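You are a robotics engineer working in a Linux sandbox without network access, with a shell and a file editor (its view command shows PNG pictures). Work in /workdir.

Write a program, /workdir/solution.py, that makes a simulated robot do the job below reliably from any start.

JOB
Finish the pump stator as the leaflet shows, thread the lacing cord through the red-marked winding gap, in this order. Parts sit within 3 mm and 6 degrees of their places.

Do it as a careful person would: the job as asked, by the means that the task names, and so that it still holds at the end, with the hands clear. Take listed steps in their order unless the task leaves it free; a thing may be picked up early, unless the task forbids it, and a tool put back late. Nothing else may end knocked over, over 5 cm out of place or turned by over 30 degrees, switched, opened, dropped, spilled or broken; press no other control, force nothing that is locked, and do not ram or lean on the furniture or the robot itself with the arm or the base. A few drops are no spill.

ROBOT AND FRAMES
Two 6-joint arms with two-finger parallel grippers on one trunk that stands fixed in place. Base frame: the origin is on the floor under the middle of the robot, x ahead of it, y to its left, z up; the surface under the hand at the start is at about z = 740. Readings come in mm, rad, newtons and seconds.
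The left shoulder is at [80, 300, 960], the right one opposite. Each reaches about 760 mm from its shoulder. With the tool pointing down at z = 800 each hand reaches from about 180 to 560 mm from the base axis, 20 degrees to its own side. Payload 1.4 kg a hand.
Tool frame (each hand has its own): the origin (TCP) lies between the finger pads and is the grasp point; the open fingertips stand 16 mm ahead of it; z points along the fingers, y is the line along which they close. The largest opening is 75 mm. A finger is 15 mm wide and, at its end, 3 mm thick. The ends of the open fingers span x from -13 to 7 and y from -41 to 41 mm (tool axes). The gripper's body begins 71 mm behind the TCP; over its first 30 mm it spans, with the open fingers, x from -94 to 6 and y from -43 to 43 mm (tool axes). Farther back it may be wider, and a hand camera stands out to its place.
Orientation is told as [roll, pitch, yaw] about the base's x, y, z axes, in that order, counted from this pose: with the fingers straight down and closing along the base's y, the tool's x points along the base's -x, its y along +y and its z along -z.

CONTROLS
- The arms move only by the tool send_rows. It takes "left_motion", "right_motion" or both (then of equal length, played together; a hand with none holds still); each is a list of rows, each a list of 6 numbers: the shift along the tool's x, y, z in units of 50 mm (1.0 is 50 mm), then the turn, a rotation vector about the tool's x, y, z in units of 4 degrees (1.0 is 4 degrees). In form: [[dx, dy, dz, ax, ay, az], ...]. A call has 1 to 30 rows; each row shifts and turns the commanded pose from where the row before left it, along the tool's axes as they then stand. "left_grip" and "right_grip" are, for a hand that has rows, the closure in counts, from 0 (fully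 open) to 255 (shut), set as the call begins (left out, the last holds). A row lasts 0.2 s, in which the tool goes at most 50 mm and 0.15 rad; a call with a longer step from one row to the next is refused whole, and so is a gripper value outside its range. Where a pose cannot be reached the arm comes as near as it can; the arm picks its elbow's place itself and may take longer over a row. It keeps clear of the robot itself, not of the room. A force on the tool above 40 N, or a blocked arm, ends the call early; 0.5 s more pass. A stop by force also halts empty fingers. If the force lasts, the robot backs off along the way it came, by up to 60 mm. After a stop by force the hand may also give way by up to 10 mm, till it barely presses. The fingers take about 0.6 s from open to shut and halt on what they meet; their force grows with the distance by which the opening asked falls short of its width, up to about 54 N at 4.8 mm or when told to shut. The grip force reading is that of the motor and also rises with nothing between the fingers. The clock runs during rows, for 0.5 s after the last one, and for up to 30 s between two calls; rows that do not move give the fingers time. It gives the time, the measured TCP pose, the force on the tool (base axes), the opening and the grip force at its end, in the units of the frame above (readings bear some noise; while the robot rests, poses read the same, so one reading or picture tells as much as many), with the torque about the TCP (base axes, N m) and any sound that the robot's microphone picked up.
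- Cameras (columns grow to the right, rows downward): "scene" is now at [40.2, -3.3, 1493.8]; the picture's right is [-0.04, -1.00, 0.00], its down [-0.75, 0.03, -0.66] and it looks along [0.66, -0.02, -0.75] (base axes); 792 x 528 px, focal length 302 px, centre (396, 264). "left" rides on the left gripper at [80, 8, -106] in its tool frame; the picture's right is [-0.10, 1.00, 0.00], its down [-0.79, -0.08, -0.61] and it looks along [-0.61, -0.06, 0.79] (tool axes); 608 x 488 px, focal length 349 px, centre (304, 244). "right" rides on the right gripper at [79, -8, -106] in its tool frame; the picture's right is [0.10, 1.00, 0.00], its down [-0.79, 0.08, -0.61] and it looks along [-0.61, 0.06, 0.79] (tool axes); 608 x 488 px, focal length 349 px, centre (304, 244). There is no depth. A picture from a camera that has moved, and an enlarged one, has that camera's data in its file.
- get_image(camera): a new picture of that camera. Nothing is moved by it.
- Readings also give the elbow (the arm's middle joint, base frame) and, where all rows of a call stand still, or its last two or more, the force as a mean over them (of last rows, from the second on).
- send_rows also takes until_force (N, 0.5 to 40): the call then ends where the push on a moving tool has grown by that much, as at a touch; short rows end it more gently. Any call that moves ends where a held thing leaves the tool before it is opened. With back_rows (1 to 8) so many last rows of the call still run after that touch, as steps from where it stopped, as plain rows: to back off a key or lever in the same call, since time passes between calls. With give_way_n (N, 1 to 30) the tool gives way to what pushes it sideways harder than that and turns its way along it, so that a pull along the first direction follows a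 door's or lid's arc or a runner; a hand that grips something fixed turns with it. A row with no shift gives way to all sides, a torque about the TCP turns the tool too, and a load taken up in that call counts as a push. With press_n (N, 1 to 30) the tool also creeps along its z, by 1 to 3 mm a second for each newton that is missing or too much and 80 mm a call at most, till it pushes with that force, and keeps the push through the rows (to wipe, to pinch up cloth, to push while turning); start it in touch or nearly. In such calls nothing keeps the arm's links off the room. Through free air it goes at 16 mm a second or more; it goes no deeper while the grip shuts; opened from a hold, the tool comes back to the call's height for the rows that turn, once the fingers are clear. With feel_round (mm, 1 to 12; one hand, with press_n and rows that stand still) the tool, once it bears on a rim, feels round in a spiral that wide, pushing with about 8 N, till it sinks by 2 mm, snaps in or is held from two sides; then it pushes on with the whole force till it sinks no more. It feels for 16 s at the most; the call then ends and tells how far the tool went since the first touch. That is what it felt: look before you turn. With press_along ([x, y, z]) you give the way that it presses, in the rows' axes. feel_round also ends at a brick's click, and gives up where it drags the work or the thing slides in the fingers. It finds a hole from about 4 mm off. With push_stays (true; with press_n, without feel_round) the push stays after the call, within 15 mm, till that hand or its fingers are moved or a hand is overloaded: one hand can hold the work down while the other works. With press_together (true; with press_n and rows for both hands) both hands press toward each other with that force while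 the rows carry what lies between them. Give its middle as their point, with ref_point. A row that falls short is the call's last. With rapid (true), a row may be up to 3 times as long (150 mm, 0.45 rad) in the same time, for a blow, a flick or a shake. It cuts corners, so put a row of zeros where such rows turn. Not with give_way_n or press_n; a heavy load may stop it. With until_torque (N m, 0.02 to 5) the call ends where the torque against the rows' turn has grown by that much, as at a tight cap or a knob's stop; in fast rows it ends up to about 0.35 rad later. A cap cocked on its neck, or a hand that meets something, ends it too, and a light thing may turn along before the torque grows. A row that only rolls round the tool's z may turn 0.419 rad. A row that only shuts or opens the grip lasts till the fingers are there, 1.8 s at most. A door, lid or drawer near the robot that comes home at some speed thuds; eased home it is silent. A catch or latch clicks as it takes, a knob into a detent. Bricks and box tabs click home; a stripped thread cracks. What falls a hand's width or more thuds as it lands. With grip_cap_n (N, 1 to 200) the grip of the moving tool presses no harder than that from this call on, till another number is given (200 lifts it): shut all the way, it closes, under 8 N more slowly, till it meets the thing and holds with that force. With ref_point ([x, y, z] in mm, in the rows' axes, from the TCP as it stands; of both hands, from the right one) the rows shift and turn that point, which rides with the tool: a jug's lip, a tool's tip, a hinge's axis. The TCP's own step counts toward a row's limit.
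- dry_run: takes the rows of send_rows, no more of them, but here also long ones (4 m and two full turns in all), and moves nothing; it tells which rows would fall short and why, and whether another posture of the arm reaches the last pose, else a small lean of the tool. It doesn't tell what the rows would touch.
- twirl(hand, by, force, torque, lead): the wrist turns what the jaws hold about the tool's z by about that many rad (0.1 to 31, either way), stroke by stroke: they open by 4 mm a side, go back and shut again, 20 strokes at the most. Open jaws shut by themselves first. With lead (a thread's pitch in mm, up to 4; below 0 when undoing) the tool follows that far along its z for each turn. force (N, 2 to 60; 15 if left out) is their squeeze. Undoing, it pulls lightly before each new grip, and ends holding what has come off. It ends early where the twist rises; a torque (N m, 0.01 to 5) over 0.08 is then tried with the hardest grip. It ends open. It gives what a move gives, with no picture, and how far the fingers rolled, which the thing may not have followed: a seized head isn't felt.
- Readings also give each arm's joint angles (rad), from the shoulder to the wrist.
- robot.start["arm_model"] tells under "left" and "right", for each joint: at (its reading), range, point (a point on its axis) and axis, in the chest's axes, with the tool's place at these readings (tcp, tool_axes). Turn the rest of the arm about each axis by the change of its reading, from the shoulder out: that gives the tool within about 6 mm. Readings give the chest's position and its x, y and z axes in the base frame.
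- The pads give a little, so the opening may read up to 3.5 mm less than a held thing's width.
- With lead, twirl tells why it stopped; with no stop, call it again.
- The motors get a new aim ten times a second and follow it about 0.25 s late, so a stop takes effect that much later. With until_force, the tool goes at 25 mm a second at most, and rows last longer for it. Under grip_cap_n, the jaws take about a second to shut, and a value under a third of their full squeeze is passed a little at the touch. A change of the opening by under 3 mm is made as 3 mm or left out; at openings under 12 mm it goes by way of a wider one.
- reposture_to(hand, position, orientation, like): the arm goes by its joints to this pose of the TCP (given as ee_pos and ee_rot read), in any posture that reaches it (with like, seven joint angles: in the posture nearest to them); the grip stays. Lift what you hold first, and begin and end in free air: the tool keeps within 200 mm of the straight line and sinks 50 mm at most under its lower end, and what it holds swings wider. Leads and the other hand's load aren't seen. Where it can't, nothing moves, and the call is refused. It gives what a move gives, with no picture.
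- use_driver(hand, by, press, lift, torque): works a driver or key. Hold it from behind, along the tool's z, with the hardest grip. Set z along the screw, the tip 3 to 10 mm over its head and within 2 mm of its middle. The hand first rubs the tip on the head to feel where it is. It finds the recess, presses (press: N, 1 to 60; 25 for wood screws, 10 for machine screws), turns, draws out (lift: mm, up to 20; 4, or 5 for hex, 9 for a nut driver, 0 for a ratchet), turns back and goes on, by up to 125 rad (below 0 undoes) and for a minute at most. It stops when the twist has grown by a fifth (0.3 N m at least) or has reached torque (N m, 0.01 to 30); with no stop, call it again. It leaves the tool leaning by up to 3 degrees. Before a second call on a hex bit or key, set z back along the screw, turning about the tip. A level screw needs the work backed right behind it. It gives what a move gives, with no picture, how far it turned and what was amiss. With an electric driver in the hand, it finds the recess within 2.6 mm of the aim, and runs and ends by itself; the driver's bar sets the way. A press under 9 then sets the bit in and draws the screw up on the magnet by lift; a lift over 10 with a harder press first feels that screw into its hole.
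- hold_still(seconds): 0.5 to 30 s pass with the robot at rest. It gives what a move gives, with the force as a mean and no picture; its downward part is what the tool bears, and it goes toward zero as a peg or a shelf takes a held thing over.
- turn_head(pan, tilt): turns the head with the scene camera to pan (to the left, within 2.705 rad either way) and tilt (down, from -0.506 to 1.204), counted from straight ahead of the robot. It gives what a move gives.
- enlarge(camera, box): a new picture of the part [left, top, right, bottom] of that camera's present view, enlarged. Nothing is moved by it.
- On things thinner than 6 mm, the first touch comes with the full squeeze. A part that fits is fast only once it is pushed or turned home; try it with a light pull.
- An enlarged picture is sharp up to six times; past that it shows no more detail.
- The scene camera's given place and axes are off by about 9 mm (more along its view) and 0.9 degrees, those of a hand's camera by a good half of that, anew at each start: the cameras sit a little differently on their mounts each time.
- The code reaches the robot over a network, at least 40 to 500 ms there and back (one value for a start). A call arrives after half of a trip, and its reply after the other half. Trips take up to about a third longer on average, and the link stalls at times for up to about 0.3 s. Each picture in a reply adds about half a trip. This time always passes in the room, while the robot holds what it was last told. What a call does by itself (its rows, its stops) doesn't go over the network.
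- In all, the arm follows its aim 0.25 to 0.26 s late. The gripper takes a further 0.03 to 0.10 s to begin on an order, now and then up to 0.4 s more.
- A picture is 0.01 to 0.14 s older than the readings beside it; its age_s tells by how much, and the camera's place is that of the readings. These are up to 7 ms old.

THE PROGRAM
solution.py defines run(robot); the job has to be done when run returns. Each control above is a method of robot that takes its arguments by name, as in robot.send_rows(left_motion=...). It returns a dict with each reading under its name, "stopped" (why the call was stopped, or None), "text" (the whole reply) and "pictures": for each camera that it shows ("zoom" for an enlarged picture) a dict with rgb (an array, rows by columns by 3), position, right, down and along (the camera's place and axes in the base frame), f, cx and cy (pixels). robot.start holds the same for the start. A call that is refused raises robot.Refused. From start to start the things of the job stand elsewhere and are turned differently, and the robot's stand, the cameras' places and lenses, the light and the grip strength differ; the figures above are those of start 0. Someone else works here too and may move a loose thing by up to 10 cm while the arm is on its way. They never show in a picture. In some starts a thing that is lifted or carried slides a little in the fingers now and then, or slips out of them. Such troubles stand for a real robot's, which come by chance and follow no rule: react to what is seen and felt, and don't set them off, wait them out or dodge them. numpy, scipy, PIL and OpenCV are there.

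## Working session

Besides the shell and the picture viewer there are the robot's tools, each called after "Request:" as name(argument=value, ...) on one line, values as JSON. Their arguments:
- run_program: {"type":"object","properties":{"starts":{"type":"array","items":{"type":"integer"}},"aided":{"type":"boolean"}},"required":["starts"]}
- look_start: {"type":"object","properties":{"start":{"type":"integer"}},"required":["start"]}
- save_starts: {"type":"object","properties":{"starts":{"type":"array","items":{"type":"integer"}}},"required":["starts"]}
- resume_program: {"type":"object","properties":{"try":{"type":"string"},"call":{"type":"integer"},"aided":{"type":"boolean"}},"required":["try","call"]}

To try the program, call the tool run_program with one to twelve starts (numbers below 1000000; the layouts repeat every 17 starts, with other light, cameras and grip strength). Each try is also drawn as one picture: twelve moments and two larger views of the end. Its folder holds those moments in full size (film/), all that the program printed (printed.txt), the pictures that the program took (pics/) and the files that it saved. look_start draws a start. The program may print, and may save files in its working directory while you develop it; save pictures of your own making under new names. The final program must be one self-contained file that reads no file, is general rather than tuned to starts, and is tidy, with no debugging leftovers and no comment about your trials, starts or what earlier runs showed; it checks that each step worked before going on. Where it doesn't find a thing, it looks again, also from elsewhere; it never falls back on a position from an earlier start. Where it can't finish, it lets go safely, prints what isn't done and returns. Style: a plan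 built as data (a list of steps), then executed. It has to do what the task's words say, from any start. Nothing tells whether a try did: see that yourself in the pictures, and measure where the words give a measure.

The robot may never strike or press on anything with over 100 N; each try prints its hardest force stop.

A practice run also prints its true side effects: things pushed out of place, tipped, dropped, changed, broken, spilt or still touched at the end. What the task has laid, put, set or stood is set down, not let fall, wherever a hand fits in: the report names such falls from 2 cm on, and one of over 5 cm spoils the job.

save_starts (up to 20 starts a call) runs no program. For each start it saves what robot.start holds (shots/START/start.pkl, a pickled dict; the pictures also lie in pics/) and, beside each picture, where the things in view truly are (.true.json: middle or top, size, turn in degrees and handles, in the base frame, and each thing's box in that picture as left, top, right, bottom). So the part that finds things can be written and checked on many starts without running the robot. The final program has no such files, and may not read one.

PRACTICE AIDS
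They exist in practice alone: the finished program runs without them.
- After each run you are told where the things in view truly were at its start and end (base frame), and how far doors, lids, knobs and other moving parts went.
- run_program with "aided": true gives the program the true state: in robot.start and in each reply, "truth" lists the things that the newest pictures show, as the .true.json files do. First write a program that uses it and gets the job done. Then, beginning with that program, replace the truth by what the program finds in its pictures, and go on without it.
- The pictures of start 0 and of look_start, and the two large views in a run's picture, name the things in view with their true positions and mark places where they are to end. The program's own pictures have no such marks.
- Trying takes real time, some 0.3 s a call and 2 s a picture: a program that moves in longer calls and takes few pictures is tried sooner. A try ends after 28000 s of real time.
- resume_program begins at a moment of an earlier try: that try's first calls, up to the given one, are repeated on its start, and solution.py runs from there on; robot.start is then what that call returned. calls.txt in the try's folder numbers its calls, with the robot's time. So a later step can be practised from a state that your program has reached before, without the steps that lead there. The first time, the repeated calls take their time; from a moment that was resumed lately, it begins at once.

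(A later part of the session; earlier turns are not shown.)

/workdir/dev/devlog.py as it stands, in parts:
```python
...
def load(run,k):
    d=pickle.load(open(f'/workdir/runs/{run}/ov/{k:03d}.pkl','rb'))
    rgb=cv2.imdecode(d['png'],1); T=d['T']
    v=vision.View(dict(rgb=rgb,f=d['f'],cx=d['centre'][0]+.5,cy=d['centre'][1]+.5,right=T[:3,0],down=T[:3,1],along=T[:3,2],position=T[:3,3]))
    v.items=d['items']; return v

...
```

```bash
cd /workdir/dev; cat work.py lace.py
```

```text
from hands import *

# ---------------------------------------------------------------- putting parts in


class Fitter(Hands):
    def post(self, arm, tools, points, part, stay=True):
        """Send the other hand's camera to where it sees these points from the side while the arm's tool takes these poses."""
        watcher = arm.partner
        own = unit(points.mean(0) - (tools[0] @ arm.mount)[:3, 3])
        near = watcher.joints + self.chance.normal(0, 0.5 * (not stay), 6)

        def cost(sights, postures):
            return np.abs(postures - near).max(1) + 10 * np.maximum(np.abs(sights @ own) - 0.5, 0)

        others = [arm.joints_for(tool) for tool in tools] + [arm.joints]
        try:
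            self.travel(watcher, self.vantage(watcher, points, part, cost, (15, 60), (220, 320), others, stay), insist=False)
        except Unreachable:
            self.park(watcher)
        else:
            if not watcher.trimmed:
                self.sight_stator(self.photo(watcher, Z * 25, 200), 12)

    def watch(self, arm, point, span, part):
        """A picture of a part from an arm's camera that the stator has set right, or None."""
        local = apply(inv(arm.camera), point)
        if not (arm.trimmed and local[2] < 400 and (np.abs(local[:2]) < local[2] * arm.lens[1] / arm.lens[0] / 2).all()):
            return None
        view = self.photo(arm, point, span)
        self.sight_stator(view)
        return self.screen(view, part)

    def measure(self, arm, seat, span=125):
        """Set the held part's pose right by pictures of it with the stator."""
        part = arm.held
        part.T = arm.tool @ arm.in_hand
        point = (part.centre + seat.over(seat.T, seat.STROKE)[:3, 3]) / 2
        view = self.photo(arm, point, span)
        placed = self.sight_stator(view, 4 if arm.trimmed else 16)
        held = self.fit_held(arm, view)
        held = 4 * (self.slack(arm, self.SNUG) if held is None else held)
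        lever = leverage(HERE, part.T[:3, 3])
        placed = self.DRIFT * (2 if arm.trimmed else 12) if placed is None else 4 * lever @ placed @ lever.T + self.DRIFT / 4
        view = seat.watched and self.watch(arm.partner, point, span, part)
        if not view:
            return
        fit, slack = locate(part, [view], part.T, placed + held, 3), self.slack(arm, self.SLID)
        if fit.share < 0.75 and seat.offset(part.T)[0] > seat.STROKE + 8:
            other = locate(part, [view], part.T, placed + slack, 12)
            log("  wide", fit.share, fit.merit, "->", other.share, other.merit, twist_to(part.T, other.T))
            if other.share > 0.8 and other.merit > fit.merit + 0.2:
                fit, held = other, slack
        miss = twist_to(part.T, fit.T)
        log("watched", fit.share, fit.count, miss, view=view, items=[(part, fit.T)])
        if fit.share > 0.6 and fit.count >= 20:
            arm.trim(nudged(part.T, placed @ np.linalg.solve(placed + held, miss)) @ inv(part.T))
            arm.in_hand, part.T = inv(arm.tool) @ fit.T, fit.T
            if held is slack and (np.array(apart(inv(arm.hold.T), arm.in_hand)) > (3, 5)).any():
                log("SLID by watcher")
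                arm.hold = Hold(inv(arm.in_hand), arm.hold.width)

    def enter(self, arm, seat, chain):
        """Line the held part up with the seat's mouth and lead it in; True if the pictures show it inside."""
        def lead(lift, step):
            self.lead(arm, arm.in_hand, seat.over(chain.way, lift), -seat.out, step, seat.FORCE)

        self.measure(arm, seat)
        lead(seat.STROKE + 4, 3)
        for _ in range(6):
            self.measure(arm, seat)
            miss = seat.offset(arm.held.T)[1]
            log("AT", seat.offset(arm.held.T)[0] - seat.STROKE, miss)
            if np.linalg.norm(miss) < seat.PLAY:
                break
            arm.glide(shift(-0.8 * miss) @ arm.aim)
        checkpoint(self, "mouth")
        lead(max(seat.STROKE - seat.ENTRY, chain.lift), 3)
        self.measure(arm, seat)
        lift, miss = seat.offset(arm.held.T)
        log("ENTRY", lift < seat.STROKE - 1.8 and np.linalg.norm(miss) < seat.ASTRAY, lift - seat.STROKE, miss)
        return lift < seat.STROKE - 1.8 and np.linalg.norm(miss) < seat.ASTRAY

    def insert(self, chain, seat):
        """Put the held part into its seat and let go; False if it has slid so that it needs another hold."""
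        arm, hold = chain.links[0]
        part = arm.held
        tools = [seat.over(chain.way, lift) @ hold.T for lift in (seat.STROKE, chain.lift, seat.STROKE + self.APPROACH)]
        self.travel(arm, arm.joints_for(tools[-1]))
        points = np.vstack([apply(seat.over(chain.way, seat.STROKE + 4), part.spine(0, part.LENGTH * 0.6)),
                            apply(seat.T, part.spine(*part.SHOWN))])
        checkpoint(self, "approach")
        for attempt in range(6):
            seat.watched = attempt >= seat.ALONE
            if seat.watched:
                self.post(arm, tools, points, part, attempt % 2 == 0)
            self.measure(arm, seat, 200)
            if arm.hold is not hold:
                return False
            self.lead(arm, arm.in_hand, seat.over(chain.way, seat.STROKE + self.HOVER), -seat.out, 14, 8)
            seat.part, seat.arm, part.seated = part, arm, True
            if self.enter(arm, seat, chain):
                break
            part.seated = False
            arm.glide(seat.over(arm.aim, seat.ENTRY + 25), 5)
        else:
            raise Trouble(f"the {part.NAME} would not go in")
        self.lead(arm, arm.in_hand, seat.over(chain.way, chain.lift), -seat.out, 7, seat.FORCE + 2.5, 0.2)
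        checkpoint(self, "release")
        self.measure(arm, seat)
        log("RELEASE", seat.offset(part.T))
        arm.let_go(5)
        arm.glide(seat.over(arm.aim, seat.RETREAT), 6)
        return True

    def look_across(self, arm, seat):
        """Take a camera to where it sees a seat across the bore."""
        way = apply(turn(Z, self.chance.uniform(-25, 25)), unit(seat.T[:3, 3] * (1, 1, 0)))
        points = apply(seat.T, seat.part.spine(*seat.part.SHOWN))
        with contextlib.suppress(Unreachable):
            self.travel(arm, self.vantage(arm, points, seat.part, lambda sights, _: -sights @ way, (25, 50), (170, 260),
                                          [arm.partner.joints]), insist=False)
            self.sight_stator(self.photo(arm, Z * 25, 200), 12)

    def examine(self, seat, lookers):
        """Find how the part has come to rest in its seat; where it doesn't show, these arms look from elsewhere in turn."""
        part = seat.part
        point = apply(seat.T, Z * np.mean(part.SHOWN))
        for looker in (None, *lookers):
            if looker:
                self.look_across(looker, seat)
            views = [self.watch(arm, point, 130, part) for arm in self.arms if looker or seat.watched or arm is seat.arm]
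            T = seat.find([view for view in views if view])
            for view in filter(None, views):
                log("examine", view.arm.name, view=view, items=[(part, seat.T if T is None else T)])
            log_truth(part.NAME)
            if T is not None:
                part.T = T
                return
        part.seated = False
        raise Lost(part)

    def nudge(self, seat, way, points, goal):
        """Push a seated part along this way, near one of these points, with the shut fingertips till it would stand at the goal."""
        part = seat.part
        arm, first, last = self.fingering(part, points, way, range(0, 80, 8), lambda arm, tool: (
            shift(-way * 5) @ self.touching(arm, tool, way, part, part.T), self.touching(arm, tool, way, part, goal)))
        above = shift(Z * 35) @ first
        self.travel(arm, arm.joints_for(above), 0)
        self.post(arm, [first, last, above], self.exposed(part), part)
        for height in (35, 12, 0):
            self.settle(arm, shift(Z * height) @ first, 2.5 if height else 1.5)
            self.sight_stator(self.photo(arm, part.centre, 160), 12)
        self.lead(arm, HERE, last, way, 3, 8)
        log("nudged", twist_to(last, arm.tool), view=self.photo(arm.partner, part.centre, 100))
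        arm.glide(shift(-way * 6) @ arm.aim, 3)
        arm.glide(shift(Z * 40) @ arm.aim, 6)

    def plan_for(self, seat):
        """The chain for the part in the hand, or for the handiest one; a hemmed-in part is first swept into the open."""
        holder = self.holder
        parts = [part for part in self.parts if isinstance(part, seat.kind) and (not part.seated or holder and holder.held is part)]
        for sweeps in range(3):
            if all(part.lost for part in parts):
                self.find(parts[0])
            chain = self.chain(seat, [part for part in parts if not part.lost], holder)
            if holder or parts[0].racked or sweeps == 2 or chain and len(chain.links) < 3:
                break
            self.sweep_out(parts[0])
        if not chain:
            raise Trouble("no grip takes it there")
        return chain

    def place(self, seat):
        for _ in range(12):
            chain = self.plan_for(seat)
            if not chain.links[0][0].held:
                self.pick(chain)
            elif len(chain.links) > 1:
                self.hand_over(chain)
            elif self.insert(chain, seat):
                return
        raise Trouble("it keeps sliding in the fingers")

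    def fit(self, seat):
        """Put a part into its seat and see that it sits right."""
        for _ in range(6):
            if self.holder or not (seat.part and seat.part.seated):
                self.place(seat)
                checkpoint(self, "placed")
            self.examine(seat, (seat.arm.partner, seat.arm) * 2)
            push = seat.remedy(seat.part)
            if not push:
                return
            self.nudge(seat, *push)
        raise Trouble("it won't sit right")
from work import *

# ---------------------------------------------------------------- threading the cord


def bodkin_pose(tail, yaw, pitch):
    """The bodkin with its tail here, turned from the gap's line by yaw and its point raised by pitch."""
    return shift(tail) @ turn(Z, Stator.GAP + yaw) @ turn(Y, 90 + pitch) @ shift(-Z * Bodkin.LENGTH)


class Lacer(Fitter):
    PULL = 22.0
    PUSHER = shift(Gripper.BACK[1][-1], 0, Gripper.TIP) @ inv(tool_axes(0, 54))
    WIDE, NARROW = 18.0, 8.0

    def push_on(self, seat):
        """Close the fingers loosely round the cord, and push the bodkin in by its tail as far as the stack's rim lets them."""
        arm, part = seat.arm, seat.part
        start = shift(part.tail * (1, 1, 0) + 3 * seat.out + Z * 2) @ turn(Z, Stator.GAP + 180) @ inv(self.PUSHER)
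        if apart(arm.tool, start)[0] > 25:
            self.travel(arm, arm.joints_for(shift(Z * 20 + seat.out * 12) @ start), 16)
            self.sight_stator(self.photo(arm, part.tail, 150), 12)
        self.settle(arm, start, 1.5)
        log("pinch", view=self.photo(arm.partner, part.tail, 120))
        arm.rest(4, opening=2.6)
        log("cord", arm.opening)
        goal = station(Stator.GAP, Stator.OUTSIDE - 3.5, 3) @ turn(Z, 180)
        self.lead(arm, self.PUSHER, goal, -seat.out, 4, seat.FORCE, 0.4)
        log("pushed", view=self.photo(arm.partner, part.centre, 120))
        arm.rest(4, opening=12)
        arm.glide(seat.over(arm.aim, 8), 5, 0)
        arm.glide(shift(Z * 35 + seat.out * 12) @ arm.aim, 8, 0)

    def bore_poses(self, seat):
        """The tool's poses in the bore, as near the gap as its fingers get when they are wide and when they are narrow."""
        arm = seat.arm
        for tilt in range(22, 48, 2):
            tools = [station(Stator.GAP, radius, -3) @ tool_axes(180, tilt) @ shift(-Gripper.FRONT, 0, -Gripper.TIP)
                     for radius in range(29, 8, -1)]
            poses = [next((tool for tool in tools if self.room_at(arm, tool, opening, seat.part) > gap), None)
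                     for opening, gap in ((self.WIDE, 1.2), (self.NARROW, -1.0))]
            if poses[0] is not None and arm.spare(poses[0]) > 8:
                log("bore", tilt, [apply(T, (7, 0, 16)) @ seat.out for T in poses], arm.spare(poses[0]))
                return poses
        raise Trouble("the bodkin's point can't be reached")

    def look_over(self, seat, tool):
        """From over the ring, find how far the bodkin still stands out of the gap."""
        arm = seat.arm
        self.travel(arm, arm.joints_for(shift(Z * 55 + seat.out * 40) @ tool), self.WIDE)
        self.sight_stator(self.photo(arm, Z * 15 + seat.out * 25, 170), 12)
        self.examine(seat, [arm.partner] * 3)
        return seat.offset(seat.part.T)[0]

    def take_point(self, seat, wide, narrow):
        """Grip the bodkin behind its taper, where it stands out into the bore."""
        arm, part = seat.arm, seat.part
        arm.glide(shift(Z * 52 + seat.out * 22) @ wide, pause=0)
        self.settle(arm, shift(Z * 3) @ wide @ shift(-Z * 18), 2.5)
        self.sight_stator(self.photo(arm, Z * 15 + seat.out * 25, 150), 4)
        self.lead(arm, HERE, wide, wide[:3, 2], 4, seat.FORCE)
        arm.rest(3, opening=self.NARROW)
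        arm.glide(narrow @ inv(arm.tool) @ arm.aim, 2)
        log("astride", twist_to(narrow, arm.tool), arm.force, view=self.photo(arm, part.centre, 100))
        arm.rest(4, opening=0)
        log("closed", arm.opening, twist_to(narrow, arm.tool), arm.force, view=self.photo(arm, part.centre, 100))
        if arm.opening < 1.2:
            arm.rest(3, opening=self.NARROW)
            arm.glide(shift(Z * 52 + seat.out * 22) @ wide, 8)
            return False
        part.T = shift(-Z * 5) @ seat.over(seat.T, seat.offset(part.T)[0])
        arm.keep(part, Hold(inv(part.T) @ arm.tool, arm.opening + 1.5))
        return True

    def change_ends(self, seat):
        """Bring the bodkin, let go in the gap, into the fingers by its point."""
        wide, narrow = self.bore_poses(seat)
        edge = apply(narrow, (Gripper.FRONT, 0, Gripper.TIP - 5)) @ seat.out
        tools = [seat.arm.tool, wide, shift(Z * 55 + seat.out * 40) @ wide]
        self.post(seat.arm, tools, apply(seat.T, seat.part.spine(*seat.part.SHOWN)), seat.part)
        for attempt in range(6):
            self.push_on(seat)
            bite = edge - (Stator.OUTSIDE - Bodkin.LENGTH + self.look_over(seat, wide))
            log("bite", bite)
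            checkpoint(self, "pushed")
            if bite > 11 - 2 * attempt:
                if self.take_point(seat, wide, narrow):
                    return
                self.look_over(seat, wide)
        raise Trouble("the fingers keep missing the bodkin's point")

    def pull(self, arm, goal):
        if not arm.held:
            raise Trouble("the bodkin has slipped from the fingers")
        if not arm.glide(goal @ inv(arm.in_hand), 4.5, until_force=self.PULL):
            raise Trouble(f"the cord would not run: {arm.stopped}")
        arm.held.T = arm.tool @ arm.in_hand
        log("pulled", arm.held.tail, arm.force, arm.opening, view=self.photo(None, (arm.held.tail + (-50, -50, 0)) / 2, 260))
        log_truth("bodkin")

    def resting_way(self, arm):
        """The held bodkin's way down to a free spot, on the side away from the separators and past the gap if it can be."""
        out, options = station(Stator.GAP)[:3, 0], []
        for angle, radius, yaw in itertools.product(range(150, 240, 10), range(110, 170, 10), range(-45, 76, 15)):
            tail = station(angle, radius, BENCH + 2)[:3, 3]
            way = np.array([bodkin_pose(tail + Z * height, yaw, pitch) for height, pitch in ((215, 20), (120, 14), (60, 8), (18, 4))])
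            if arm.spare(way @ inv(arm.in_hand)).min() > 15:
                options.append((max(tail @ out, 45) + radius + abs(yaw) / 5, len(options), way))
        for _, _, way in sorted(options):
            if all(self.clearance(arm, joints) > 12 for joints in arm.joints_for(way @ inv(arm.in_hand))):
                return way
        raise Trouble("there is no place to lay the bodkin")

    @staticmethod
    def drawing_way(seat):
        """The bodkin's poses in the bore, over it and far above it, with its point raised so that the arm reaches."""
        ways = [np.array([bodkin_pose(seat.out * radius + Z * height, 0, pitch) for radius, height in ((34, 5), (38, 50), (70, 200))])
                for pitch in (20, 10, 30, 0)]
        return max(ways, key=lambda way: min(seat.arm.spare(way @ inv(seat.arm.in_hand)).min(), 30))

    def draw_out(self, seat):
        """Take the bodkin by its point and draw it into the bore."""
        if not seat.part.seated:
            self.fit(seat)
        if not seat.arm.held:
            self.change_ends(seat)
        self.park(seat.arm.partner)
        self.pull(seat.arm, self.drawing_way(seat)[0])
        seat.part.seated = False

    def draw_through(self, seat):
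        for goal in self.drawing_way(seat)[1:]:
            self.pull(seat.arm, goal)
        checkpoint(self, "drawn")

    def lay_down(self, seat):
        arm = seat.arm
        if arm.held:
            for goal in self.resting_way(arm):
                self.pull(arm, goal)
            self.lead(arm, arm.in_hand, shift(-Z * 26) @ goal, -Z, 3)
            seat.part.T = shift(-Z * 18) @ goal
            self.back_off(arm, 20)
```

```bash
cd /workdir/dev; cat job.py drive.py drive.json build.py header.txt; sed -n 236,292p vision.py; cat lg sm py ed.py
```

```text
from lace import *

# ---------------------------------------------------------------- the job


class Job(Lacer):
    KIT = {BlueSleeve: 1, YellowSleeve: 1, RedSleeve: 1, Separator: 3, Wedge: 6}
    TRIES = 6

    def find_cameras(self):
        """Raise the arms out of the head's view, and find each hand's camera on its mount."""
        for arm in self.arms:
            found = self.find_mount(arm)
            arm.follow(arm.swing(arm.told, self.parked(arm)))
            for roll in (0, 0.5, -0.5, 1, -1):
                if not found:
                    arm.follow(arm.swing(arm.told, self.parked(arm) + (0, 0, 0, 0, 0, roll)) + [self.parked(arm) + (0, 0, 0, 0, 0, roll)] * 2)
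                    found = self.find_mount(arm)
            if not found:
                raise Trouble(f"the {arm.name} camera can't make out its fingers")

    def face_stator(self):
        if not self.find_stator():
            for pan, tilt in itertools.product((0, 0.35, -0.35), (0.85, 0.65)):
                self.robot.turn_head(pan=pan, tilt=tilt)
                if self.find_stator():
                    return
            raise Trouble("the stator is not to be seen")

    def find_parts(self):
        self.survey(self.KIT)
        self.parts.append(Bodkin(shift(self.racks[Separator][-3][0] + Z * 14) @ turn(Z, 90) @ Bodkin.lying()))

    def find_bodkin(self):
        self.find(next(part for part in self.parts if isinstance(part, Bodkin)))

    def clear_hands(self):
        for arm in self.arms:
            self.park(arm)

    def recover(self, trouble):
        """Get the hands free after a step has gone wrong; a part that slipped out at its seat may have gone in."""
        if isinstance(trouble, Lost):
            trouble.part.lost = not trouble.part.seated
            for arm in self.arms:
                if arm.held is trouble.part:
                    arm.held = None
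        for arm in self.arms:
            if not (arm.held and isinstance(arm.held, Bodkin) and arm.held.seated):
                self.withdraw(arm)

    def give_up(self, trouble):
        for action in (functools.partial(self.recover, trouble), lambda: self.holder and self.set_down(self.holder), self.clear_hands):
            with contextlib.suppress(Trouble, self.robot.Refused):
                action()

    def attempt(self, step):
        """Carry out a step, anew after each trouble; gives the last trouble if it could not be done."""
        trouble = None
        for _ in range(self.TRIES):
            try:
                if trouble:
                    self.recover(trouble)
                return step.action(self, *step.arguments)
            except (Trouble, ValueError, self.robot.Refused) as error:
                trouble = error
                log("TROUBLE", trouble, traceback.format_exc(), view=self.photo(None, np.array([-60, -60, -50.0]), 450) if hasattr(self, "head") else None)
                checkpoint(self, "trouble")
        return trouble


Step = collections.namedtuple("Step", "name action arguments", defaults=((),))


def plan(job):
    gap = Gap()
    seats = [*map(Slot, Stator.OPEN_SLOTS[::-1]), *map(Pocket, Stator.POCKETS), *map(Lead, (RedSleeve, YellowSleeve, BlueSleeve))]
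    return [Step("finding the hands' cameras", Job.find_cameras),
            Step("finding the stator", Job.face_stator),
            *(Step(f"measuring the {arm.name} arm", Job.calibrate, (arm,)) for arm in job.arms),
            Step("finding the parts", Job.find_parts),
            *(Step(seat.name, Job.fit, (seat,)) for seat in seats),
            Step("finding the bodkin", Job.find_bodkin),
            Step(gap.name, Job.fit, (gap,)),
            Step("drawing the bodkin out of the gap", Job.draw_out, (gap,)),
            Step("drawing the cord through", Job.draw_through, (gap,)),
            Step("laying the bodkin down", Job.lay_down, (gap,)),
            Step("clearing the hands", Job.clear_hands)]


def run(robot):
    job = Job(robot)
    steps = plan(job)
    for index, step in enumerate(steps):
        trouble = job.attempt(step)
        if trouble:
            job.give_up(trouble)
            print(f"Stopped because {trouble}. Not done: {'; '.join(step.name for step in steps[index:])}.")
            return
    print("The stator is finished and the cord is threaded.")
"""development driver: runs job.plan with logging, checkpoints, step choice and resuming (see drive.json)"""
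import devlog,traceback,os,json,builtins,resource
builtins.traceback=traceback
from job import *
def run(robot):
    start=os.getcwd().split('start')[-1].split('_')[0]
    conf=json.load(open('/workdir/dev/drive.json')); conf={**conf.get('all',{}),**conf.get(start,{})}
    robot=devlog.Spy(robot); devlog.STATE['limit']=conf.get('limit',7000)
    try:
        if 'resume' in conf:
            job=devlog.restore(robot,*conf['resume'],Job)
        else:
            job=Job(robot); job.steps=plan(job); job.index=0
        if 'before' in conf: exec(conf['before'])
        while job.index<len(job.steps):
            step=job.steps[job.index]
            if job.index not in conf.get('skip',[]) and job.index<conf.get('stop',99):
                log('=====',job.index,step.name,'cpu',round(__import__('time').process_time()),'MB',resource.getrusage(resource.RUSAGE_SELF).ru_maxrss//1024)
                checkpoint(job,f'step {job.index}')
                trouble=job.attempt(step)
                if trouble:
                    log('GAVE UP',step.name,trouble); print('gave up',step.name,trouble)
                    job.give_up(trouble)
                    if job.index<5 or job.index>16 or conf.get('halt'): break
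            job.index+=1
        if 'after' in conf: exec(conf['after'])
        log('end',view=job.photo(None,np.array([-40,0,-20.]),260)); log_truth('ALL')
    except Exception:
        log(traceback.format_exc()); print('exception')
{"all":{"limit":5400},"53":{"stop":5,"after":"exec(open('/workdir/dev/xp1.py').read())"}}
"""concatenate the modules into one file without the development calls: build.py OUT"""
import ast,re,sys,builtins,symtable
MODULES='geom vision shapes body arm bench eyes grips hands work lace job'.split()
DEV={'log','log_truth','checkpoint'}
def strip(src):
    tree=ast.parse(src); drop=set()
    def dev(n):
        if isinstance(n,ast.Expr) and isinstance(n.value,ast.Call) and getattr(n.value.func,'id','') in DEV: return True
        if isinstance(n,(ast.For,ast.If)) and not n.orelse and all(dev(b) for b in n.body): return True
        return isinstance(n,ast.ImportFrom) and n.module in MODULES
    for n in ast.walk(tree):
        if isinstance(n,ast.stmt) and dev(n): drop|=set(range(n.lineno,n.end_lineno+1))
    return '\n'.join(l for k,l in enumerate(src.split('\n'),1) if k not in drop).strip('\n')
head=open('/workdir/dev/header.txt').read()
text=head+'\n\n\n'.join(strip(open(f'/workdir/dev/{m}.py').read()) for m in MODULES)+'\n'
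top=symtable.symtable(text,'solution','exec'); known={s.get_name() for s in top.get_symbols() if s.is_assigned() or s.is_imported() or s.is_namespace()}|set(dir(builtins))
def walk(t):
    for s in t.get_symbols():
        if s.is_global() and s.is_referenced() and s.get_name() not in known: print('UNKNOWN',s.get_name(),'in',t.get_name())
        if t.get_type()=='function' and s.is_local() and s.is_assigned() and not s.is_referenced() and s.get_name()!='_' and not any(s.get_name() in c.get_identifiers() for c in allkids(t)): print('unused',s.get_name(),'in',t.get_name())
    for c in t.get_children(): walk(c)
def allkids(t): return [k for c in t.get_children() for k in [c]+allkids(c)]
walk(top)
tree=ast.parse(text)
attrs={n.attr for n in ast.walk(tree) if isinstance(n,ast.Attribute)}|{n.id for n in ast.walk(tree) if isinstance(n,ast.Name) and isinstance(n.ctx,ast.Load)}
defs={n.name for n in ast.walk(tree) if isinstance(n,(ast.FunctionDef,ast.ClassDef))}|{n.id for n in ast.walk(tree) if isinstance(n,ast.Name) and isinstance(n.ctx,ast.Store)}|{n.attr for n in ast.walk(tree) if isinstance(n,ast.Attribute) and isinstance(n.ctx,ast.Store)}
print('never used:',sorted(d for d in defs-attrs if d not in('run','_','__init__')))
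print('self.? :',sorted({n.attr for n in ast.walk(tree) if isinstance(n,ast.Attribute) and getattr(n.value,'id','') in('self','arm','seat','part','Job','Stator','Gripper','giver','taker')}-defs))
print('long lines:',[k for k,l in enumerate(text.split('\n'),1) if len(l)>140], 'lines',text.count('\n'))
open(sys.argv[1],'w').write(text)
"""Finish the pump stator as the leaflet shows, then thread the lacing cord through the red-marked winding gap.

Six wedges go into the open slots, three separators into the groove and three sleeves onto the leads of their colours;
then the bodkin takes the cord through the gap. Things are found by fitting their outlines to pictures, and the
stator serves as the reference by which the arms' errors are measured. Lengths are in mm. The plan is at the end.
"""

        view.blurred[blur] = cv2.GaussianBlur(view.log, (0, 0), blur * 0.7)
    smooth = view.blurred[blur]
    steps = np.arange(-reach, reach + 1, blur * 1.3)
    shifts = np.stack(np.meshgrid(steps, steps), -1).reshape(-1, 2)
    spots, across = pixels[:, None] + shifts, normals[:, None] * blur * 1.2
    suits = saturated(contrast(sample(smooth, spots - across) - sample(smooth, spots + across), edges[:, 9:]))
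    score = suits.mean(0) * (1 - 0.15 * (shifts ** 2).sum(1) / reach ** 2)
    best = score.argmax()
    middle = pixels.mean(0)
    way = (view.ray(middle + shifts[best]) - view.ray(middle)) * depth.mean()
    return score[best], shift(way) @ T


def best_fit(shape, views, guesses, stray, prior, doubt, keep=3):
    """Slide the guesses over the first view by up to stray mm, and refine the best of them."""
    view = views[0]
    reach = float(np.clip(stray * view.f / np.linalg.norm(prior[:3, 3] - view.T[:3, 3]), 6, 150))
    blur = max(1.5, reach / 26)
    slid = sorted((slide(shape, view, guess, reach, blur) for guess in guesses), key=lambda s: -s[0])
    reaches = (5 * blur, 3.5 * blur, 2.5 * blur, 4, 2.5, 2)
    fits = [refine(shape, views, guess, doubt, reaches, prior) for _, guess in slid[:keep]]
    return max(fits, key=lambda fit: fit.merit, default=Fit(prior))


def locate(shape, views, T, doubt, tries=1, keep=3):
    """Find the shape near pose T, from so many guesses."""
    covariance = np.diag(doubt ** 2) if doubt.ndim == 1 else doubt
    sight = unit(T[:3, 3] - views[0].T[:3, 3])
    chance = np.random.default_rng(len(views) + tries)
    guesses = [T]
    for depth in np.linspace(-2, 2, tries - 1) * np.sqrt(sight @ covariance[:3, :3] @ sight):
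        guesses.append(nudged(T, np.r_[sight * depth, chance.multivariate_normal(np.zeros(6), covariance)[3:]]))
    return best_fit(shape, views, guesses, 2.5 * np.sqrt(np.diag(covariance)[:3].max()), T, doubt, keep)


def slopes_of(view, cue):
    """How steeply the cue falls in each of 16 directions, at half the picture's size and with a margin."""
    smooth = cv2.GaussianBlur(view.log @ np.float32(cue), (0, 0), 1.5)
    dx, dy = (cv2.Sobel(smooth, cv2.CV_32F, k, 1 - k)[::2, ::2] / 2 for k in (1, 0))
    return [np.pad(saturated(np.maximum(-dx * float(np.cos(a)) - dy * float(np.sin(a)), 0)), 150) for a in np.arange(16) * np.pi / 8]


def scan(view, slopes, edges, middle, count):
    """The scores and level shifts with which these edges suit the picture best, in an upright strip of it round their middle."""
    edges = edges[::len(edges) // 90 + 1]
    pixels, normals, _ = image_edges(view, edges)
    centre = view.project(middle)[0]
    left, right = (np.clip(centre[0] + np.array([-0.12, 0.12]) * view.size[0], 0, view.size[0]) / 2).astype(int)
    score = np.zeros((view.size[1] // 2, right - left), np.float32)
    ways = np.round(np.arctan2(normals[:, 1], normals[:, 0]) * 8 / np.pi).astype(int) % 16
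    for (column, row), way in zip(np.clip((pixels - centre) / 2 + 150, 0, 300).round().astype(int), ways):
        score += slopes[way][row:row + len(score), column + left:column + right]
    rows, columns = np.nonzero(score == cv2.dilate(score, np.ones((15, 15), np.uint8)))
    return [(score[rows[k], columns[k]] / len(ways), view.at_height((2 * (left + columns[k]), 2 * rows[k]), middle[2]) - middle)
            for k in np.argsort(-score[rows, columns])[:count]]
#!/bin/bash
# lg RUN FROM_PATTERN [N] [WIDTH]: the log without the small moves
sed -n "/$2/,\$p" /workdir/runs/$1/log.txt | grep -v "  lead \|  settle \|^  \(File\|  \)\|^Traceback\|^ *$" | head -${3:-60} | cut -c1-${4:-170}
#!/bin/bash
# sm RUN: one line per run: step@time, first chain, troubles
grep -h "=====\|chain\|TROUBLE\|GAVE\|SLID\|nudged\|ENTRY" /workdir/runs/$1/log.txt | python3 -c "
import sys,re,itertools
out=[];first=False
for l in sys.stdin:
    w=l.split()
    if '=====' in l:
        if int(w[4])>4: out.append('| '+w[4]+' '+w[1]+' '+w[2])
        first=True
    elif 'chain' in l:
        if first: out.append(''.join(a[0]+b for a,b in re.findall(r\"'(\w+)', (\d+)\",l))); first=False
    elif 'TROUBLE' in l: out.append('!'+'_'.join(x[:6] for x in l.split('Traceback')[0].split()[4:] if x!='the')[:30]); first=True
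    elif 'SLID' in l: out.append('SW' if 'watcher' in l else 'S')
    elif 'nudged' in l: out.append('N')
    elif 'ENTRY' in l: out.append('e' if 'True' in l else 'e?')
print('$1',' '.join(k+(f'*{n}' if n>1 else '') for k,g in itertools.groupby(out) for n in [len(list(g))])[:${2:-900}])
"
#!/bin/bash
OMP_NUM_THREADS=1 PYTHONPATH=/workdir/dev:$PYTHONPATH exec python3 "$@"
def sub(f,old,new,n=1):
    s=open(f).read(); assert s.count(old)>=1,(f,old); open(f,'w').write(s.replace(old,new,n))
def cut(f,a,b,new):
    s=open(f).read(); i=s.index(a); j=s.index(b,i) if b else len(s); open(f,'w').write(s[:i]+new+s[j:])
```

```bash
cd /workdir/dev; cp -r /workdir/dev/*.py bak/ 2>/dev/null; mkdir -p bak/c8; cp geom.py vision.py shapes.py body.py arm.py bench.py eyes.py grips.py hands.py work.py lace.py job.py bak/c8/; rm bak/*.py; ./lg 025_start52 "===== 4" 400 230 | grep -v "route\|vantage" | awk '/===== 5/{exit} {print}' | grep -n "" | awk 'NR<=12 || /TROUBLE/ || NR>0' | cut -c1-200 | sed -n '1,12p;70,82p' ; grep -c "" /workdir/runs/025_start52/log.txt; cat devlog.py
```

```text
1:  117 c26 t83 ===== 4 finding the parts cpu 18 MB 136 
2:  117 c26 t83 CHECKPOINT 26 step 4 
3:  125 c29 t93 blue sleeve [((0.08), ([-56., 119., -75.])), ((0.06), ([-52., 148., -75.])), ((0.06), ([-47., 131., -75.])), ((0.06), ([-54., 219., -75.])), ((0.06), ([-46., 168., -75.])), ((0.06), ([
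4:  125 c29 t93 yellow sleeve [((0.14), ([-52., 211., -75.])), ((0.14), ([-52., 247., -75.])), ((0.13), ([-52., 175., -75.])), ((0.11), ([-52., 284., -75.])), ((0.11), ([-51., 140., -75.])), ((0.07), 
5:  125 c29 t93 red sleeve [((0.37), ([-49., 213., -75.])), ((0.33), ([-49., 177., -75.])), ((0.25), ([-50., 284., -75.])), ((0.22), ([-50., 139., -75.])), ((0.22), ([-50., 248., -75.])), ((0.2), ([-5
6:  125 c29 t93 phase separator [] 
7:  126 c29 t93 slot wedge [((0.66), ([-52., 138., -87.])), ((0.64), ([-52., 210., -87.])), ((0.62), ([-52., 281., -87.])), ((0.61), ([-52., 174., -87.])), ((0.6), ([-52., 317., -87.])), ((0.6), ([-52
8:  127 c30 t93 blue sleeve [((0.59), ([ -69., -390.,  -75.])), ((0.09), ([ -79., -207.,  -75.])), ((0.08), ([-56., 119., -75.])), ((0.06), ([-108., -192.,  -75.])), ((0.06), ([-52., 148., -75.])), ((
9:  127 c30 t93 yellow sleeve [((0.14), ([-52., 211., -75.])), ((0.14), ([-52., 247., -75.])), ((0.13), ([-52., 175., -75.])), ((0.11), ([-52., 284., -75.])), ((0.11), ([-51., 140., -75.])), ((0.08), 
10:  127 c30 t93 red sleeve [((0.37), ([-49., 213., -75.])), ((0.33), ([-49., 177., -75.])), ((0.25), ([-50., 284., -75.])), ((0.22), ([-50., 139., -75.])), ((0.22), ([-50., 248., -75.])), ((0.2), ([-
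11:  127 c30 t93 phase separator [((0.38), ([ -69., -244.,  -83.])), ((0.38), ([ -69., -292.,  -83.])), ((0.38), ([ -69., -340.,  -83.])), ((0.35), ([ -69., -340.,  -83.])), ((0.18), ([ -76., -142.,  
12:  128 c30 t93 slot wedge [((0.66), ([-52., 138., -87.])), ((0.64), ([-52., 210., -87.])), ((0.62), ([-52., 281., -87.])), ((0.61), ([-52., 174., -87.])), ((0.6), ([-52., 317., -87.])), ((0.6), ([-5
70:  149 c42 t93 red sleeve [((0.72), ([ -68., -427.,  -75.])), ((0.71), ([ -68., -427.,  -75.])), ((0.4), ([-49., 249., -75.])), ((0.37), ([-49., 213., -75.])), ((0.33), ([-49., 177., -75.])), ((0.31
71:  149 c42 t93 phase separator [((0.39), ([ -69., -340.,  -83.])), ((0.38), ([ -69., -244.,  -83.])), ((0.38), ([ -69., -292.,  -83.])), ((0.38), ([ -69., -292.,  -83.])), ((0.38), ([ -69., -340.,  
72:  149 c42 t93 slot wedge [((0.66), ([-52., 138., -87.])), ((0.65), ([ -71., -424.,  -87.])), ((0.64), ([-52., 138., -87.])), ((0.64), ([-52., 210., -87.])), ((0.62), ([-52., 281., -87.])), ((0.62),
73:  150 c43 t93 blue sleeve [((0.72), ([ -69., -390.,  -75.])), ((0.72), ([ -69., -390.,  -75.])), ((0.7), ([ -69., -390.,  -75.])), ((0.59), ([ -69., -390.,  -75.])), ((0.16), ([ -79., -446.,  -75.]
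74:  150 c43 t93 yellow sleeve [((0.31), ([ -74., -458.,  -75.])), ((0.25), ([ -74., -458.,  -75.])), ((0.18), ([ -77., -455.,  -75.])), ((0.17), ([-52., 247., -75.])), ((0.14), ([-52., 211., -75.])),
75:  151 c43 t93 red sleeve [((0.72), ([ -68., -427.,  -75.])), ((0.71), ([ -68., -427.,  -75.])), ((0.4), ([-49., 249., -75.])), ((0.37), ([-49., 213., -75.])), ((0.33), ([-49., 177., -75.])), ((0.31
76:  151 c43 t93 phase separator [((0.39), ([ -69., -340.,  -83.])), ((0.38), ([ -69., -244.,  -83.])), ((0.38), ([ -69., -292.,  -83.])), ((0.38), ([ -69., -292.,  -83.])), ((0.38), ([ -69., -340.,  
77:  151 c43 t93 slot wedge [((0.66), ([-52., 138., -87.])), ((0.65), ([ -71., -424.,  -87.])), ((0.64), ([-52., 138., -87.])), ((0.64), ([-52., 210., -87.])), ((0.62), ([-52., 281., -87.])), ((0.62),
78:  153 c45 t109 blue sleeve [((0.72), ([ -69., -390.,  -75.])), ((0.72), ([ -69., -390.,  -75.])), ((0.7), ([ -69., -390.,  -75.])), ((0.59), ([ -69., -390.,  -75.])), ((0.16), ([ -79., -446.,  -75.
79:  154 c45 t109 yellow sleeve [((0.31), ([ -74., -458.,  -75.])), ((0.25), ([ -74., -458.,  -75.])), ((0.18), ([-54., 211., -75.])), ((0.18), ([ -77., -455.,  -75.])), ((0.17), ([-52., 247., -75.]))
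80:  154 c45 t109 red sleeve [((0.72), ([ -68., -427.,  -75.])), ((0.71), ([ -68., -427.,  -75.])), ((0.4), ([-49., 249., -75.])), ((0.37), ([-49., 213., -75.])), ((0.34), ([-54., 211., -75.])), ((0.3
81:  154 c45 t109 phase separator [((0.39), ([ -69., -340.,  -83.])), ((0.38), ([ -69., -244.,  -83.])), ((0.38), ([ -69., -292.,  -83.])), ((0.38), ([ -69., -292.,  -83.])), ((0.38), ([ -69., -340., 
82:  154 c45 t109 slot wedge [((0.66), ([-52., 138., -87.])), ((0.65), ([ -71., -424.,  -87.])), ((0.64), ([-52., 138., -87.])), ((0.64), ([-52., 210., -87.])), ((0.62), ([-52., 281., -87.])), ((0.62)
2743
"""development logging: log() prints to log.txt and keeps overlays"""
import builtins,time,os,pickle,cv2,numpy as np
import vision
np.set_printoptions(precision=2,suppress=True,linewidth=200)
T0=time.time(); N=[0]; STATE={'calls':0}
def fmt(a):
    if isinstance(a,(float,np.floating)): return f'{a:.2f}'
    if isinstance(a,np.ndarray) and a.shape==(6,) and STATE.get('deg',True): return str(np.r_[a[:3],np.degrees(a[3:])])
    return str(a).replace('np.float64','').replace('np.float32','').replace('array','')
def overlay(view,items):
    im=view.rgb.copy()
    for shape,T in items:
        e=vision.seen_edges(shape,T,view)
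        if len(e)==0: continue
        e=vision.moved(T,e); px,n,_=vision.image_edges(view,e); off,st=vision.seek_edges(view,e,2.5)
        for p,o,s in zip(px,off,st):
            cv2.circle(im,(int(round(p[0])),int(round(p[1]))),1,(0,255,0) if s>0.2 and abs(o)<1.2 else (255,0,255),-1)
    return im[::-1,::-1] if view.size[0]<700 else im
def log(*a,view=None,items=()):
    tag=''
    if view is not None and not STATE.get('offline'):
        os.makedirs('ov',exist_ok=True); N[0]+=1; tag=f'[ov{N[0]}]'
        cv2.imwrite(f'ov/{N[0]:03d}.jpg',overlay(view,items)[:,:,::-1])
        pickle.dump(dict(png=cv2.imencode('.png',view.rgb)[1],f=view.f,centre=view.centre,T=view.T,items=[(type(s).__name__,T) for s,T in items]),open(f'ov/{N[0]:03d}.pkl','wb'))
    line=f"{time.time()-T0:5.0f} c{STATE.get('calls',0)} t{STATE.get('time',0):.0f} "+' '.join(fmt(x) for x in a)+' '+tag
    if STATE.get('offline'): print(line)
    else:
        with open('log.txt','a') as f: f.write(line+'\n')
builtins.log=log
class Spy:
    """counts calls, keeps the truth"""
    def __init__(s,robot):
        s.r=robot; s.start=robot.start; s.Refused=robot.Refused; s.truth=robot.start.get('truth')
        log('wall clock',time.time())
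    def __getattr__(s,name):
        def call(**k):
            if time.time()-T0>STATE.get('limit',1e9) or os.path.exists('STOP') or os.path.exists('/workdir/dev/STOP'): raise RuntimeError('time limit')
            r=getattr(s.r,name)(**k); STATE['calls']=STATE.get('calls',0)+1
            if 'time' in r: STATE['time']=r['time']
            if r.get('truth'): s.truth=STATE['truth']=r['truth']
            if r.get('stopped'): log('STOPPED',r['stopped'])
            snd=[l for l in r.get('text','').split('\n') if 'sound' in l or 'heard' in l or 'short' in l]
            if snd: log('TEXT',snd)
            return r
        return call
import copy
def checkpoint(b,tag=''):
    """save the program's state beside the number of calls made"""
    if STATE.get('offline'): return
    holders=[b]+b.arms; robot=b.robot
    for h in holders: h.robot=None
    try:
        os.makedirs('cp',exist_ok=True); pickle.dump(b,open(f"cp/{STATE['calls']}.pkl",'wb'))
    finally:
        for h in holders: h.robot=robot
    log('CHECKPOINT',STATE['calls'],tag)
builtins.checkpoint=checkpoint
def restore(robot,run,call,cls=None):
    b=pickle.load(open(f'/workdir/runs/{run}/cp/{call}.pkl','rb')); STATE['calls']=call
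    if cls: b.__class__=cls
    for h in [b]+b.arms: h.robot=robot
    for a in b.arms:
        if not hasattr(a,'untrimmed'): a.untrimmed=None
    if isinstance(b.racks,list):
        import shapes; r=b.racks; b.racks={shapes.Sleeve:r[:3],shapes.Separator:r[3:6]+r[12:],shapes.Wedge:r[6:12]}
    for p in b.parts: p.__dict__={**type(p)(p.T).__dict__,**p.__dict__}
    return b
def load(run,k):
    d=pickle.load(open(f'/workdir/runs/{run}/ov/{k:03d}.pkl','rb'))
    rgb=cv2.imdecode(d['png'],1); T=d['T']
    v=vision.View(dict(rgb=rgb,f=d['f'],cx=d['centre'][0]+.5,cy=d['centre'][1]+.5,right=T[:3,0],down=T[:3,1],along=T[:3,2],position=T[:3,3]))
    v.items=d['items']; return v

LAY=[(600,50),(550,50),(550,0),(600,0),(550,100),(500,150),(550,-50),(600,-50)]
SOF={0:0,1:1,4:1,5:1,9:1,13:1,15:1,2:2,3:3,8:3,14:3,6:4,12:4,7:5,16:5,10:6,11:7}
def log_truth(name):
    if STATE.get('offline'): return
    S=np.r_[LAY[SOF[int(os.getcwd().split('start')[-1].split('_')[0])%17]],840]-5
    out=[]
    for t in STATE.get('truth',[]) if isinstance(STATE.get('truth',[]),list) else STATE['truth']['things']:
        kind=t['name'].split()[-1]
        if kind in('wedge','separator','sleeve','bodkin') and (name=='ALL' or kind==name.split()[-1]):
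            c=np.array(t['centre'])-S; r=np.hypot(*c[:2])
            if r<100: out.append(f"{t['name'][:1]}{kind[:2]} a{np.degrees(np.arctan2(c[1],c[0])):.1f} r{r:.1f} z{c[2]:.0f} t{t['tilt']} y{t['yaw']:.0f}")
            elif kind=='bodkin' or t['tilt']>8: out.append(f"{t['name']} {c} t{t['tilt']} y{t['yaw']:.0f}")
    log('TRUTH',' | '.join(out))
builtins.log_truth=log_truth
```

```bash
cd /workdir/dev; for r in 51 52 54 55 57 58 67; do echo == $r; awk '/===== 4/{f=1} /===== 5/{exit} f' /workdir/runs/025_start$r/log.txt | grep "yellow sleeve\|TROUBLE" | sed 's/[(),]//g' | cut -c1-110 | awk '{k=$6 $7 $8 $9; if(k!=p) print; p=k}' | head -30; done; ls /workdir/runs/025_start52/pics | sed -n 1,60p | tr '\n' ' '
```

```text
== 51
  114 c29 t79 yellow sleeve [0.2 [-52. 211. -75.] 0.18 [-52. 283. -75.] 0.18 [-50. 248. -75.] 0.16 [-52. 319. 
  118 c31 t79 yellow sleeve [0.7 [ -67. -465.  -75.] 0.35 [ -73. -461.  -75.] 0.2 [-52. 211. -75.] 0.18 [-52. 
== 52
  125 c29 t93 yellow sleeve [0.14 [-52. 211. -75.] 0.14 [-52. 247. -75.] 0.13 [-52. 175. -75.] 0.11 [-52. 284.
  129 c31 t93 yellow sleeve [0.25 [ -74. -458.  -75.] 0.18 [ -77. -455.  -75.] 0.14 [-52. 211. -75.] 0.14 [-52
  147 c41 t93 yellow sleeve [0.31 [ -74. -458.  -75.] 0.25 [ -74. -458.  -75.] 0.18 [ -77. -455.  -75.] 0.17 [
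  163 c49 t116 yellow sleeve [0.33 [ -76. -465.  -75.] 0.31 [ -74. -458.  -75.] 0.3 [ -76. -465.  -75.] 0.25 [
  213 c74 t160 TROUBLE not all parts are to be seen Traceback most recent call last:
  221 c77 t169 yellow sleeve [0.15 [-52. 211. -75.] 0.14 [-52. 175. -75.] 0.14 [-52. 247. -75.] 0.11 [-52. 284
  226 c79 t169 yellow sleeve [0.27 [ -74. -458.  -75.] 0.17 [ -76. -456.  -75.] 0.15 [-52. 211. -75.] 0.14 [-5
  241 c89 t169 yellow sleeve [0.33 [ -74. -458.  -75.] 0.27 [ -74. -458.  -75.] 0.18 [-52. 247. -75.] 0.17 [ -
  302 c122 t236 TROUBLE not all parts are to be seen Traceback most recent call last:
  309 c125 t245 yellow sleeve [0.16 [-52. 211. -75.] 0.13 [-52. 247. -75.] 0.12 [-52. 175. -75.] 0.11 [-52. 28
  313 c127 t245 yellow sleeve [0.24 [ -74. -458.  -75.] 0.2 [ -75. -457.  -75.] 0.16 [-52. 211. -75.] 0.13 [-5
  328 c137 t245 yellow sleeve [0.31 [ -74. -458.  -75.] 0.24 [ -74. -458.  -75.] 0.2 [ -75. -457.  -75.] 0.18 
  383 c170 t311 TROUBLE not all parts are to be seen Traceback most recent call last:
  390 c173 t320 yellow sleeve [0.15 [-52. 211. -75.] 0.13 [-52. 247. -75.] 0.13 [-52. 175. -75.] 0.11 [-51. 14
  393 c175 t320 yellow sleeve [0.25 [ -74. -458.  -75.] 0.18 [ -78. -454.  -75.] 0.15 [-52. 211. -75.] 0.13 [-
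  407 c185 t320 yellow sleeve [0.33 [ -74. -458.  -75.] 0.25 [ -74. -458.  -75.] 0.18 [-52. 247. -75.] 0.18 [ 
  423 c193 t343 yellow sleeve [0.34 [ -76. -464.  -75.] 0.33 [ -74. -458.  -75.] 0.25 [ -74. -458.  -75.] 0.19
  471 c218 t385 TROUBLE not all parts are to be seen Traceback most recent call last:
  477 c221 t394 yellow sleeve [0.15 [-52. 211. -75.] 0.13 [-52. 247. -75.] 0.13 [-52. 175. -75.] 0.11 [-51. 14
  481 c223 t394 yellow sleeve [0.25 [ -74. -458.  -75.] 0.16 [ -76. -455.  -75.] 0.15 [-52. 211. -75.] 0.13 [-
  496 c233 t394 yellow sleeve [0.34 [ -74. -458.  -75.] 0.25 [ -74. -458.  -75.] 0.18 [-52. 247. -75.] 0.16 [ 
  558 c266 t462 TROUBLE not all parts are to be seen Traceback most recent call last:
  564 c269 t471 yellow sleeve [0.15 [-52. 211. -75.] 0.14 [-52. 247. -75.] 0.13 [-52. 175. -75.] 0.1 [-51. 140
  568 c271 t471 yellow sleeve [0.25 [ -74. -458.  -75.] 0.18 [ -77. -455.  -75.] 0.15 [-52. 211. -75.] 0.14 [-
  583 c281 t471 yellow sleeve [0.33 [ -74. -458.  -75.] 0.25 [ -74. -458.  -75.] 0.18 [-52. 247. -75.] 0.18 [ 
  637 c309 t532 yellow sleeve [0.37 [ -77. -465.  -75.] 0.33 [ -74. -458.  -75.] 0.31 [ -76. -463.  -75.] 0.25
== 54
  111 c28 t84 yellow sleeve [0.2 [-51. 284. -75.] 0.2 [-51. 320. -75.] 0.2 [-49. 249. -75.] 0.19 [-51. 212. -7
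  116 c30 t84 yellow sleeve [0.63 [ -68. -464.  -75.] 0.61 [ -68. -464.  -75.] 0.2 [-51. 284. -75.] 0.2 [-51. 
== 55
  109 c29 t87 yellow sleeve [0.15 [-51. 212. -75.] 0.13 [-51. 176. -75.] 0.12 [-48. 249. -75.] 0.11 [-51. 284.
  112 c31 t87 yellow sleeve [0.59 [ -69. -463.  -75.] 0.57 [ -69. -463.  -75.] 0.15 [-51. 212. -75.] 0.13 [-51
== 57
  121 c30 t84 yellow sleeve [0.11 [-50. 141. -75.] 0.09 [-50. 249. -75.] 0.09 [-49. 177. -75.] 0.09 [-51. 319.
  124 c32 t84 yellow sleeve [0.72 [ -68. -465.  -75.] 0.22 [ -73. -460.  -75.] 0.11 [-50. 141. -75.] 0.09 [ -7
== 58
  117 c28 t86 yellow sleeve [0.13 [-51. 319. -75.] 0.1 [-50. 141. -75.] 0.09 [-51. 283. -75.] 0.06 [-49. 213. 
  122 c30 t86 yellow sleeve [0.72 [ -68. -465.  -75.] 0.32 [ -74. -461.  -75.] 0.13 [-51. 319. -75.] 0.1 [-50.
== 67
  122 c29 t83 yellow sleeve [0.13 [-49. 322. -75.] 0.09 [-52. 283. -75.] 0.06 [-52. 138. -75.] 0.03 [-13. 412.
  126 c31 t83 yellow sleeve [0.62 [ -67. -465.  -75.] 0.16 [ -75. -459.  -75.] 0.13 [-49. 322. -75.] 0.09 [-52
000_left.json 000_left.png 000_right.json 000_right.png 000_scene.json 000_scene.png 001_zoom.json 001_zoom.png 003_zoom.json 003_zoom.png 006_scene.json 006_scene.png 007_zoom.json 007_zoom.png 010_zoom.json 010_zoom.png 013_zoom.json 013_zoom.png 017_zoom.json 017_zoom.png 021_zoom.json 021_zoom.png 026_zoom.json 026_zoom.png 029_zoom.json 029_zoom.png 033_zoom.json 033_zoom.png 036_zoom.json 036_zoom.png 040_zoom.json 040_zoom.png 041_zoom.json 041_zoom.png 042_zoom.json 042_zoom.png 043_zoom.json 043_zoom.png 044_zoom.json 044_zoom.png 046_zoom.json 046_zoom.png 047_zoom.json 047_zoom.png 048_zoom.json 048_zoom.png 049_zoom.json 049_zoom.png 050_zoom.json 050_zoom.png 051_zoom.json 051_zoom.png 052_zoom.json 052_zoom.png 053_zoom.json 053_zoom.png 055_zoom.json 055_zoom.png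 056_zoom.json 056_zoom.png 
```

```bash
cd /workdir/dev; cat > /tmp/ys.py <<'E'
import cv2,numpy as np,json,glob
P='/workdir/runs/025_start52/pics/'
fs=[P+f for f in ('031_zoom.png','041_zoom.png','049_zoom.png','040_zoom.png')]
ims=[]
for f in sorted(glob.glob(P+'*_zoom.png'))[9:26]:
    im=cv2.imread(f); j=json.load(open(f[:-4]+'.json')); print(f[-12:],im.shape,np.round(j['position']) if 'position' in j else list(j))
for f in ('044','053','055','058'):
    im=cv2.imread(P+f+'_zoom.png')
    if im is not None: ims.append(cv2.resize(im,(660,480)))
while len(ims)<4: ims.append(ims[0]*0)
cv2.imwrite('/tmp/s.png',np.vstack([np.hstack(ims[:2]),np.hstack(ims[2:])]))
E
./py /tmp/ys.py; grep -i "sleeve" /workdir/runs/025_start52/*.txt | grep -v "log.txt" | head -5 | cut -c1-400; ls /workdir/runs/025_start52/
```

```text
033_zoom.png (488, 608, 3) [ 369.   15. 1095.]
036_zoom.png (488, 608, 3) [ 594. -132. 1065.]
040_zoom.png (528, 792, 3) [  44.   -0. 1499.]
041_zoom.png (528, 792, 3) [  44.   -0. 1499.]
042_zoom.png (528, 792, 3) [  44.   -0. 1499.]
043_zoom.png (528, 792, 3) [  44.   -0. 1499.]
044_zoom.png (528, 792, 3) [  44.   -0. 1499.]
046_zoom.png (528, 792, 3) [  44.   -0. 1499.]
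047_zoom.png (528, 792, 3) [  44.   -0. 1499.]
048_zoom.png (528, 792, 3) [  44.   -0. 1499.]
049_zoom.png (528, 792, 3) [  44.   -0. 1499.]
050_zoom.png (528, 792, 3) [  44.   -0. 1499.]
051_zoom.png (528, 792, 3) [  44.   -0. 1499.]
052_zoom.png (528, 792, 3) [  44.   -0. 1499.]
053_zoom.png (528, 792, 3) [  44.   -0. 1499.]
055_zoom.png (528, 792, 3) [  44.   -0. 1499.]
056_zoom.png (528, 792, 3) [  44.   -0. 1499.]
calls.txt
cp
film
film.png
log.txt
ov
pics
printed.txt
solution.py
```

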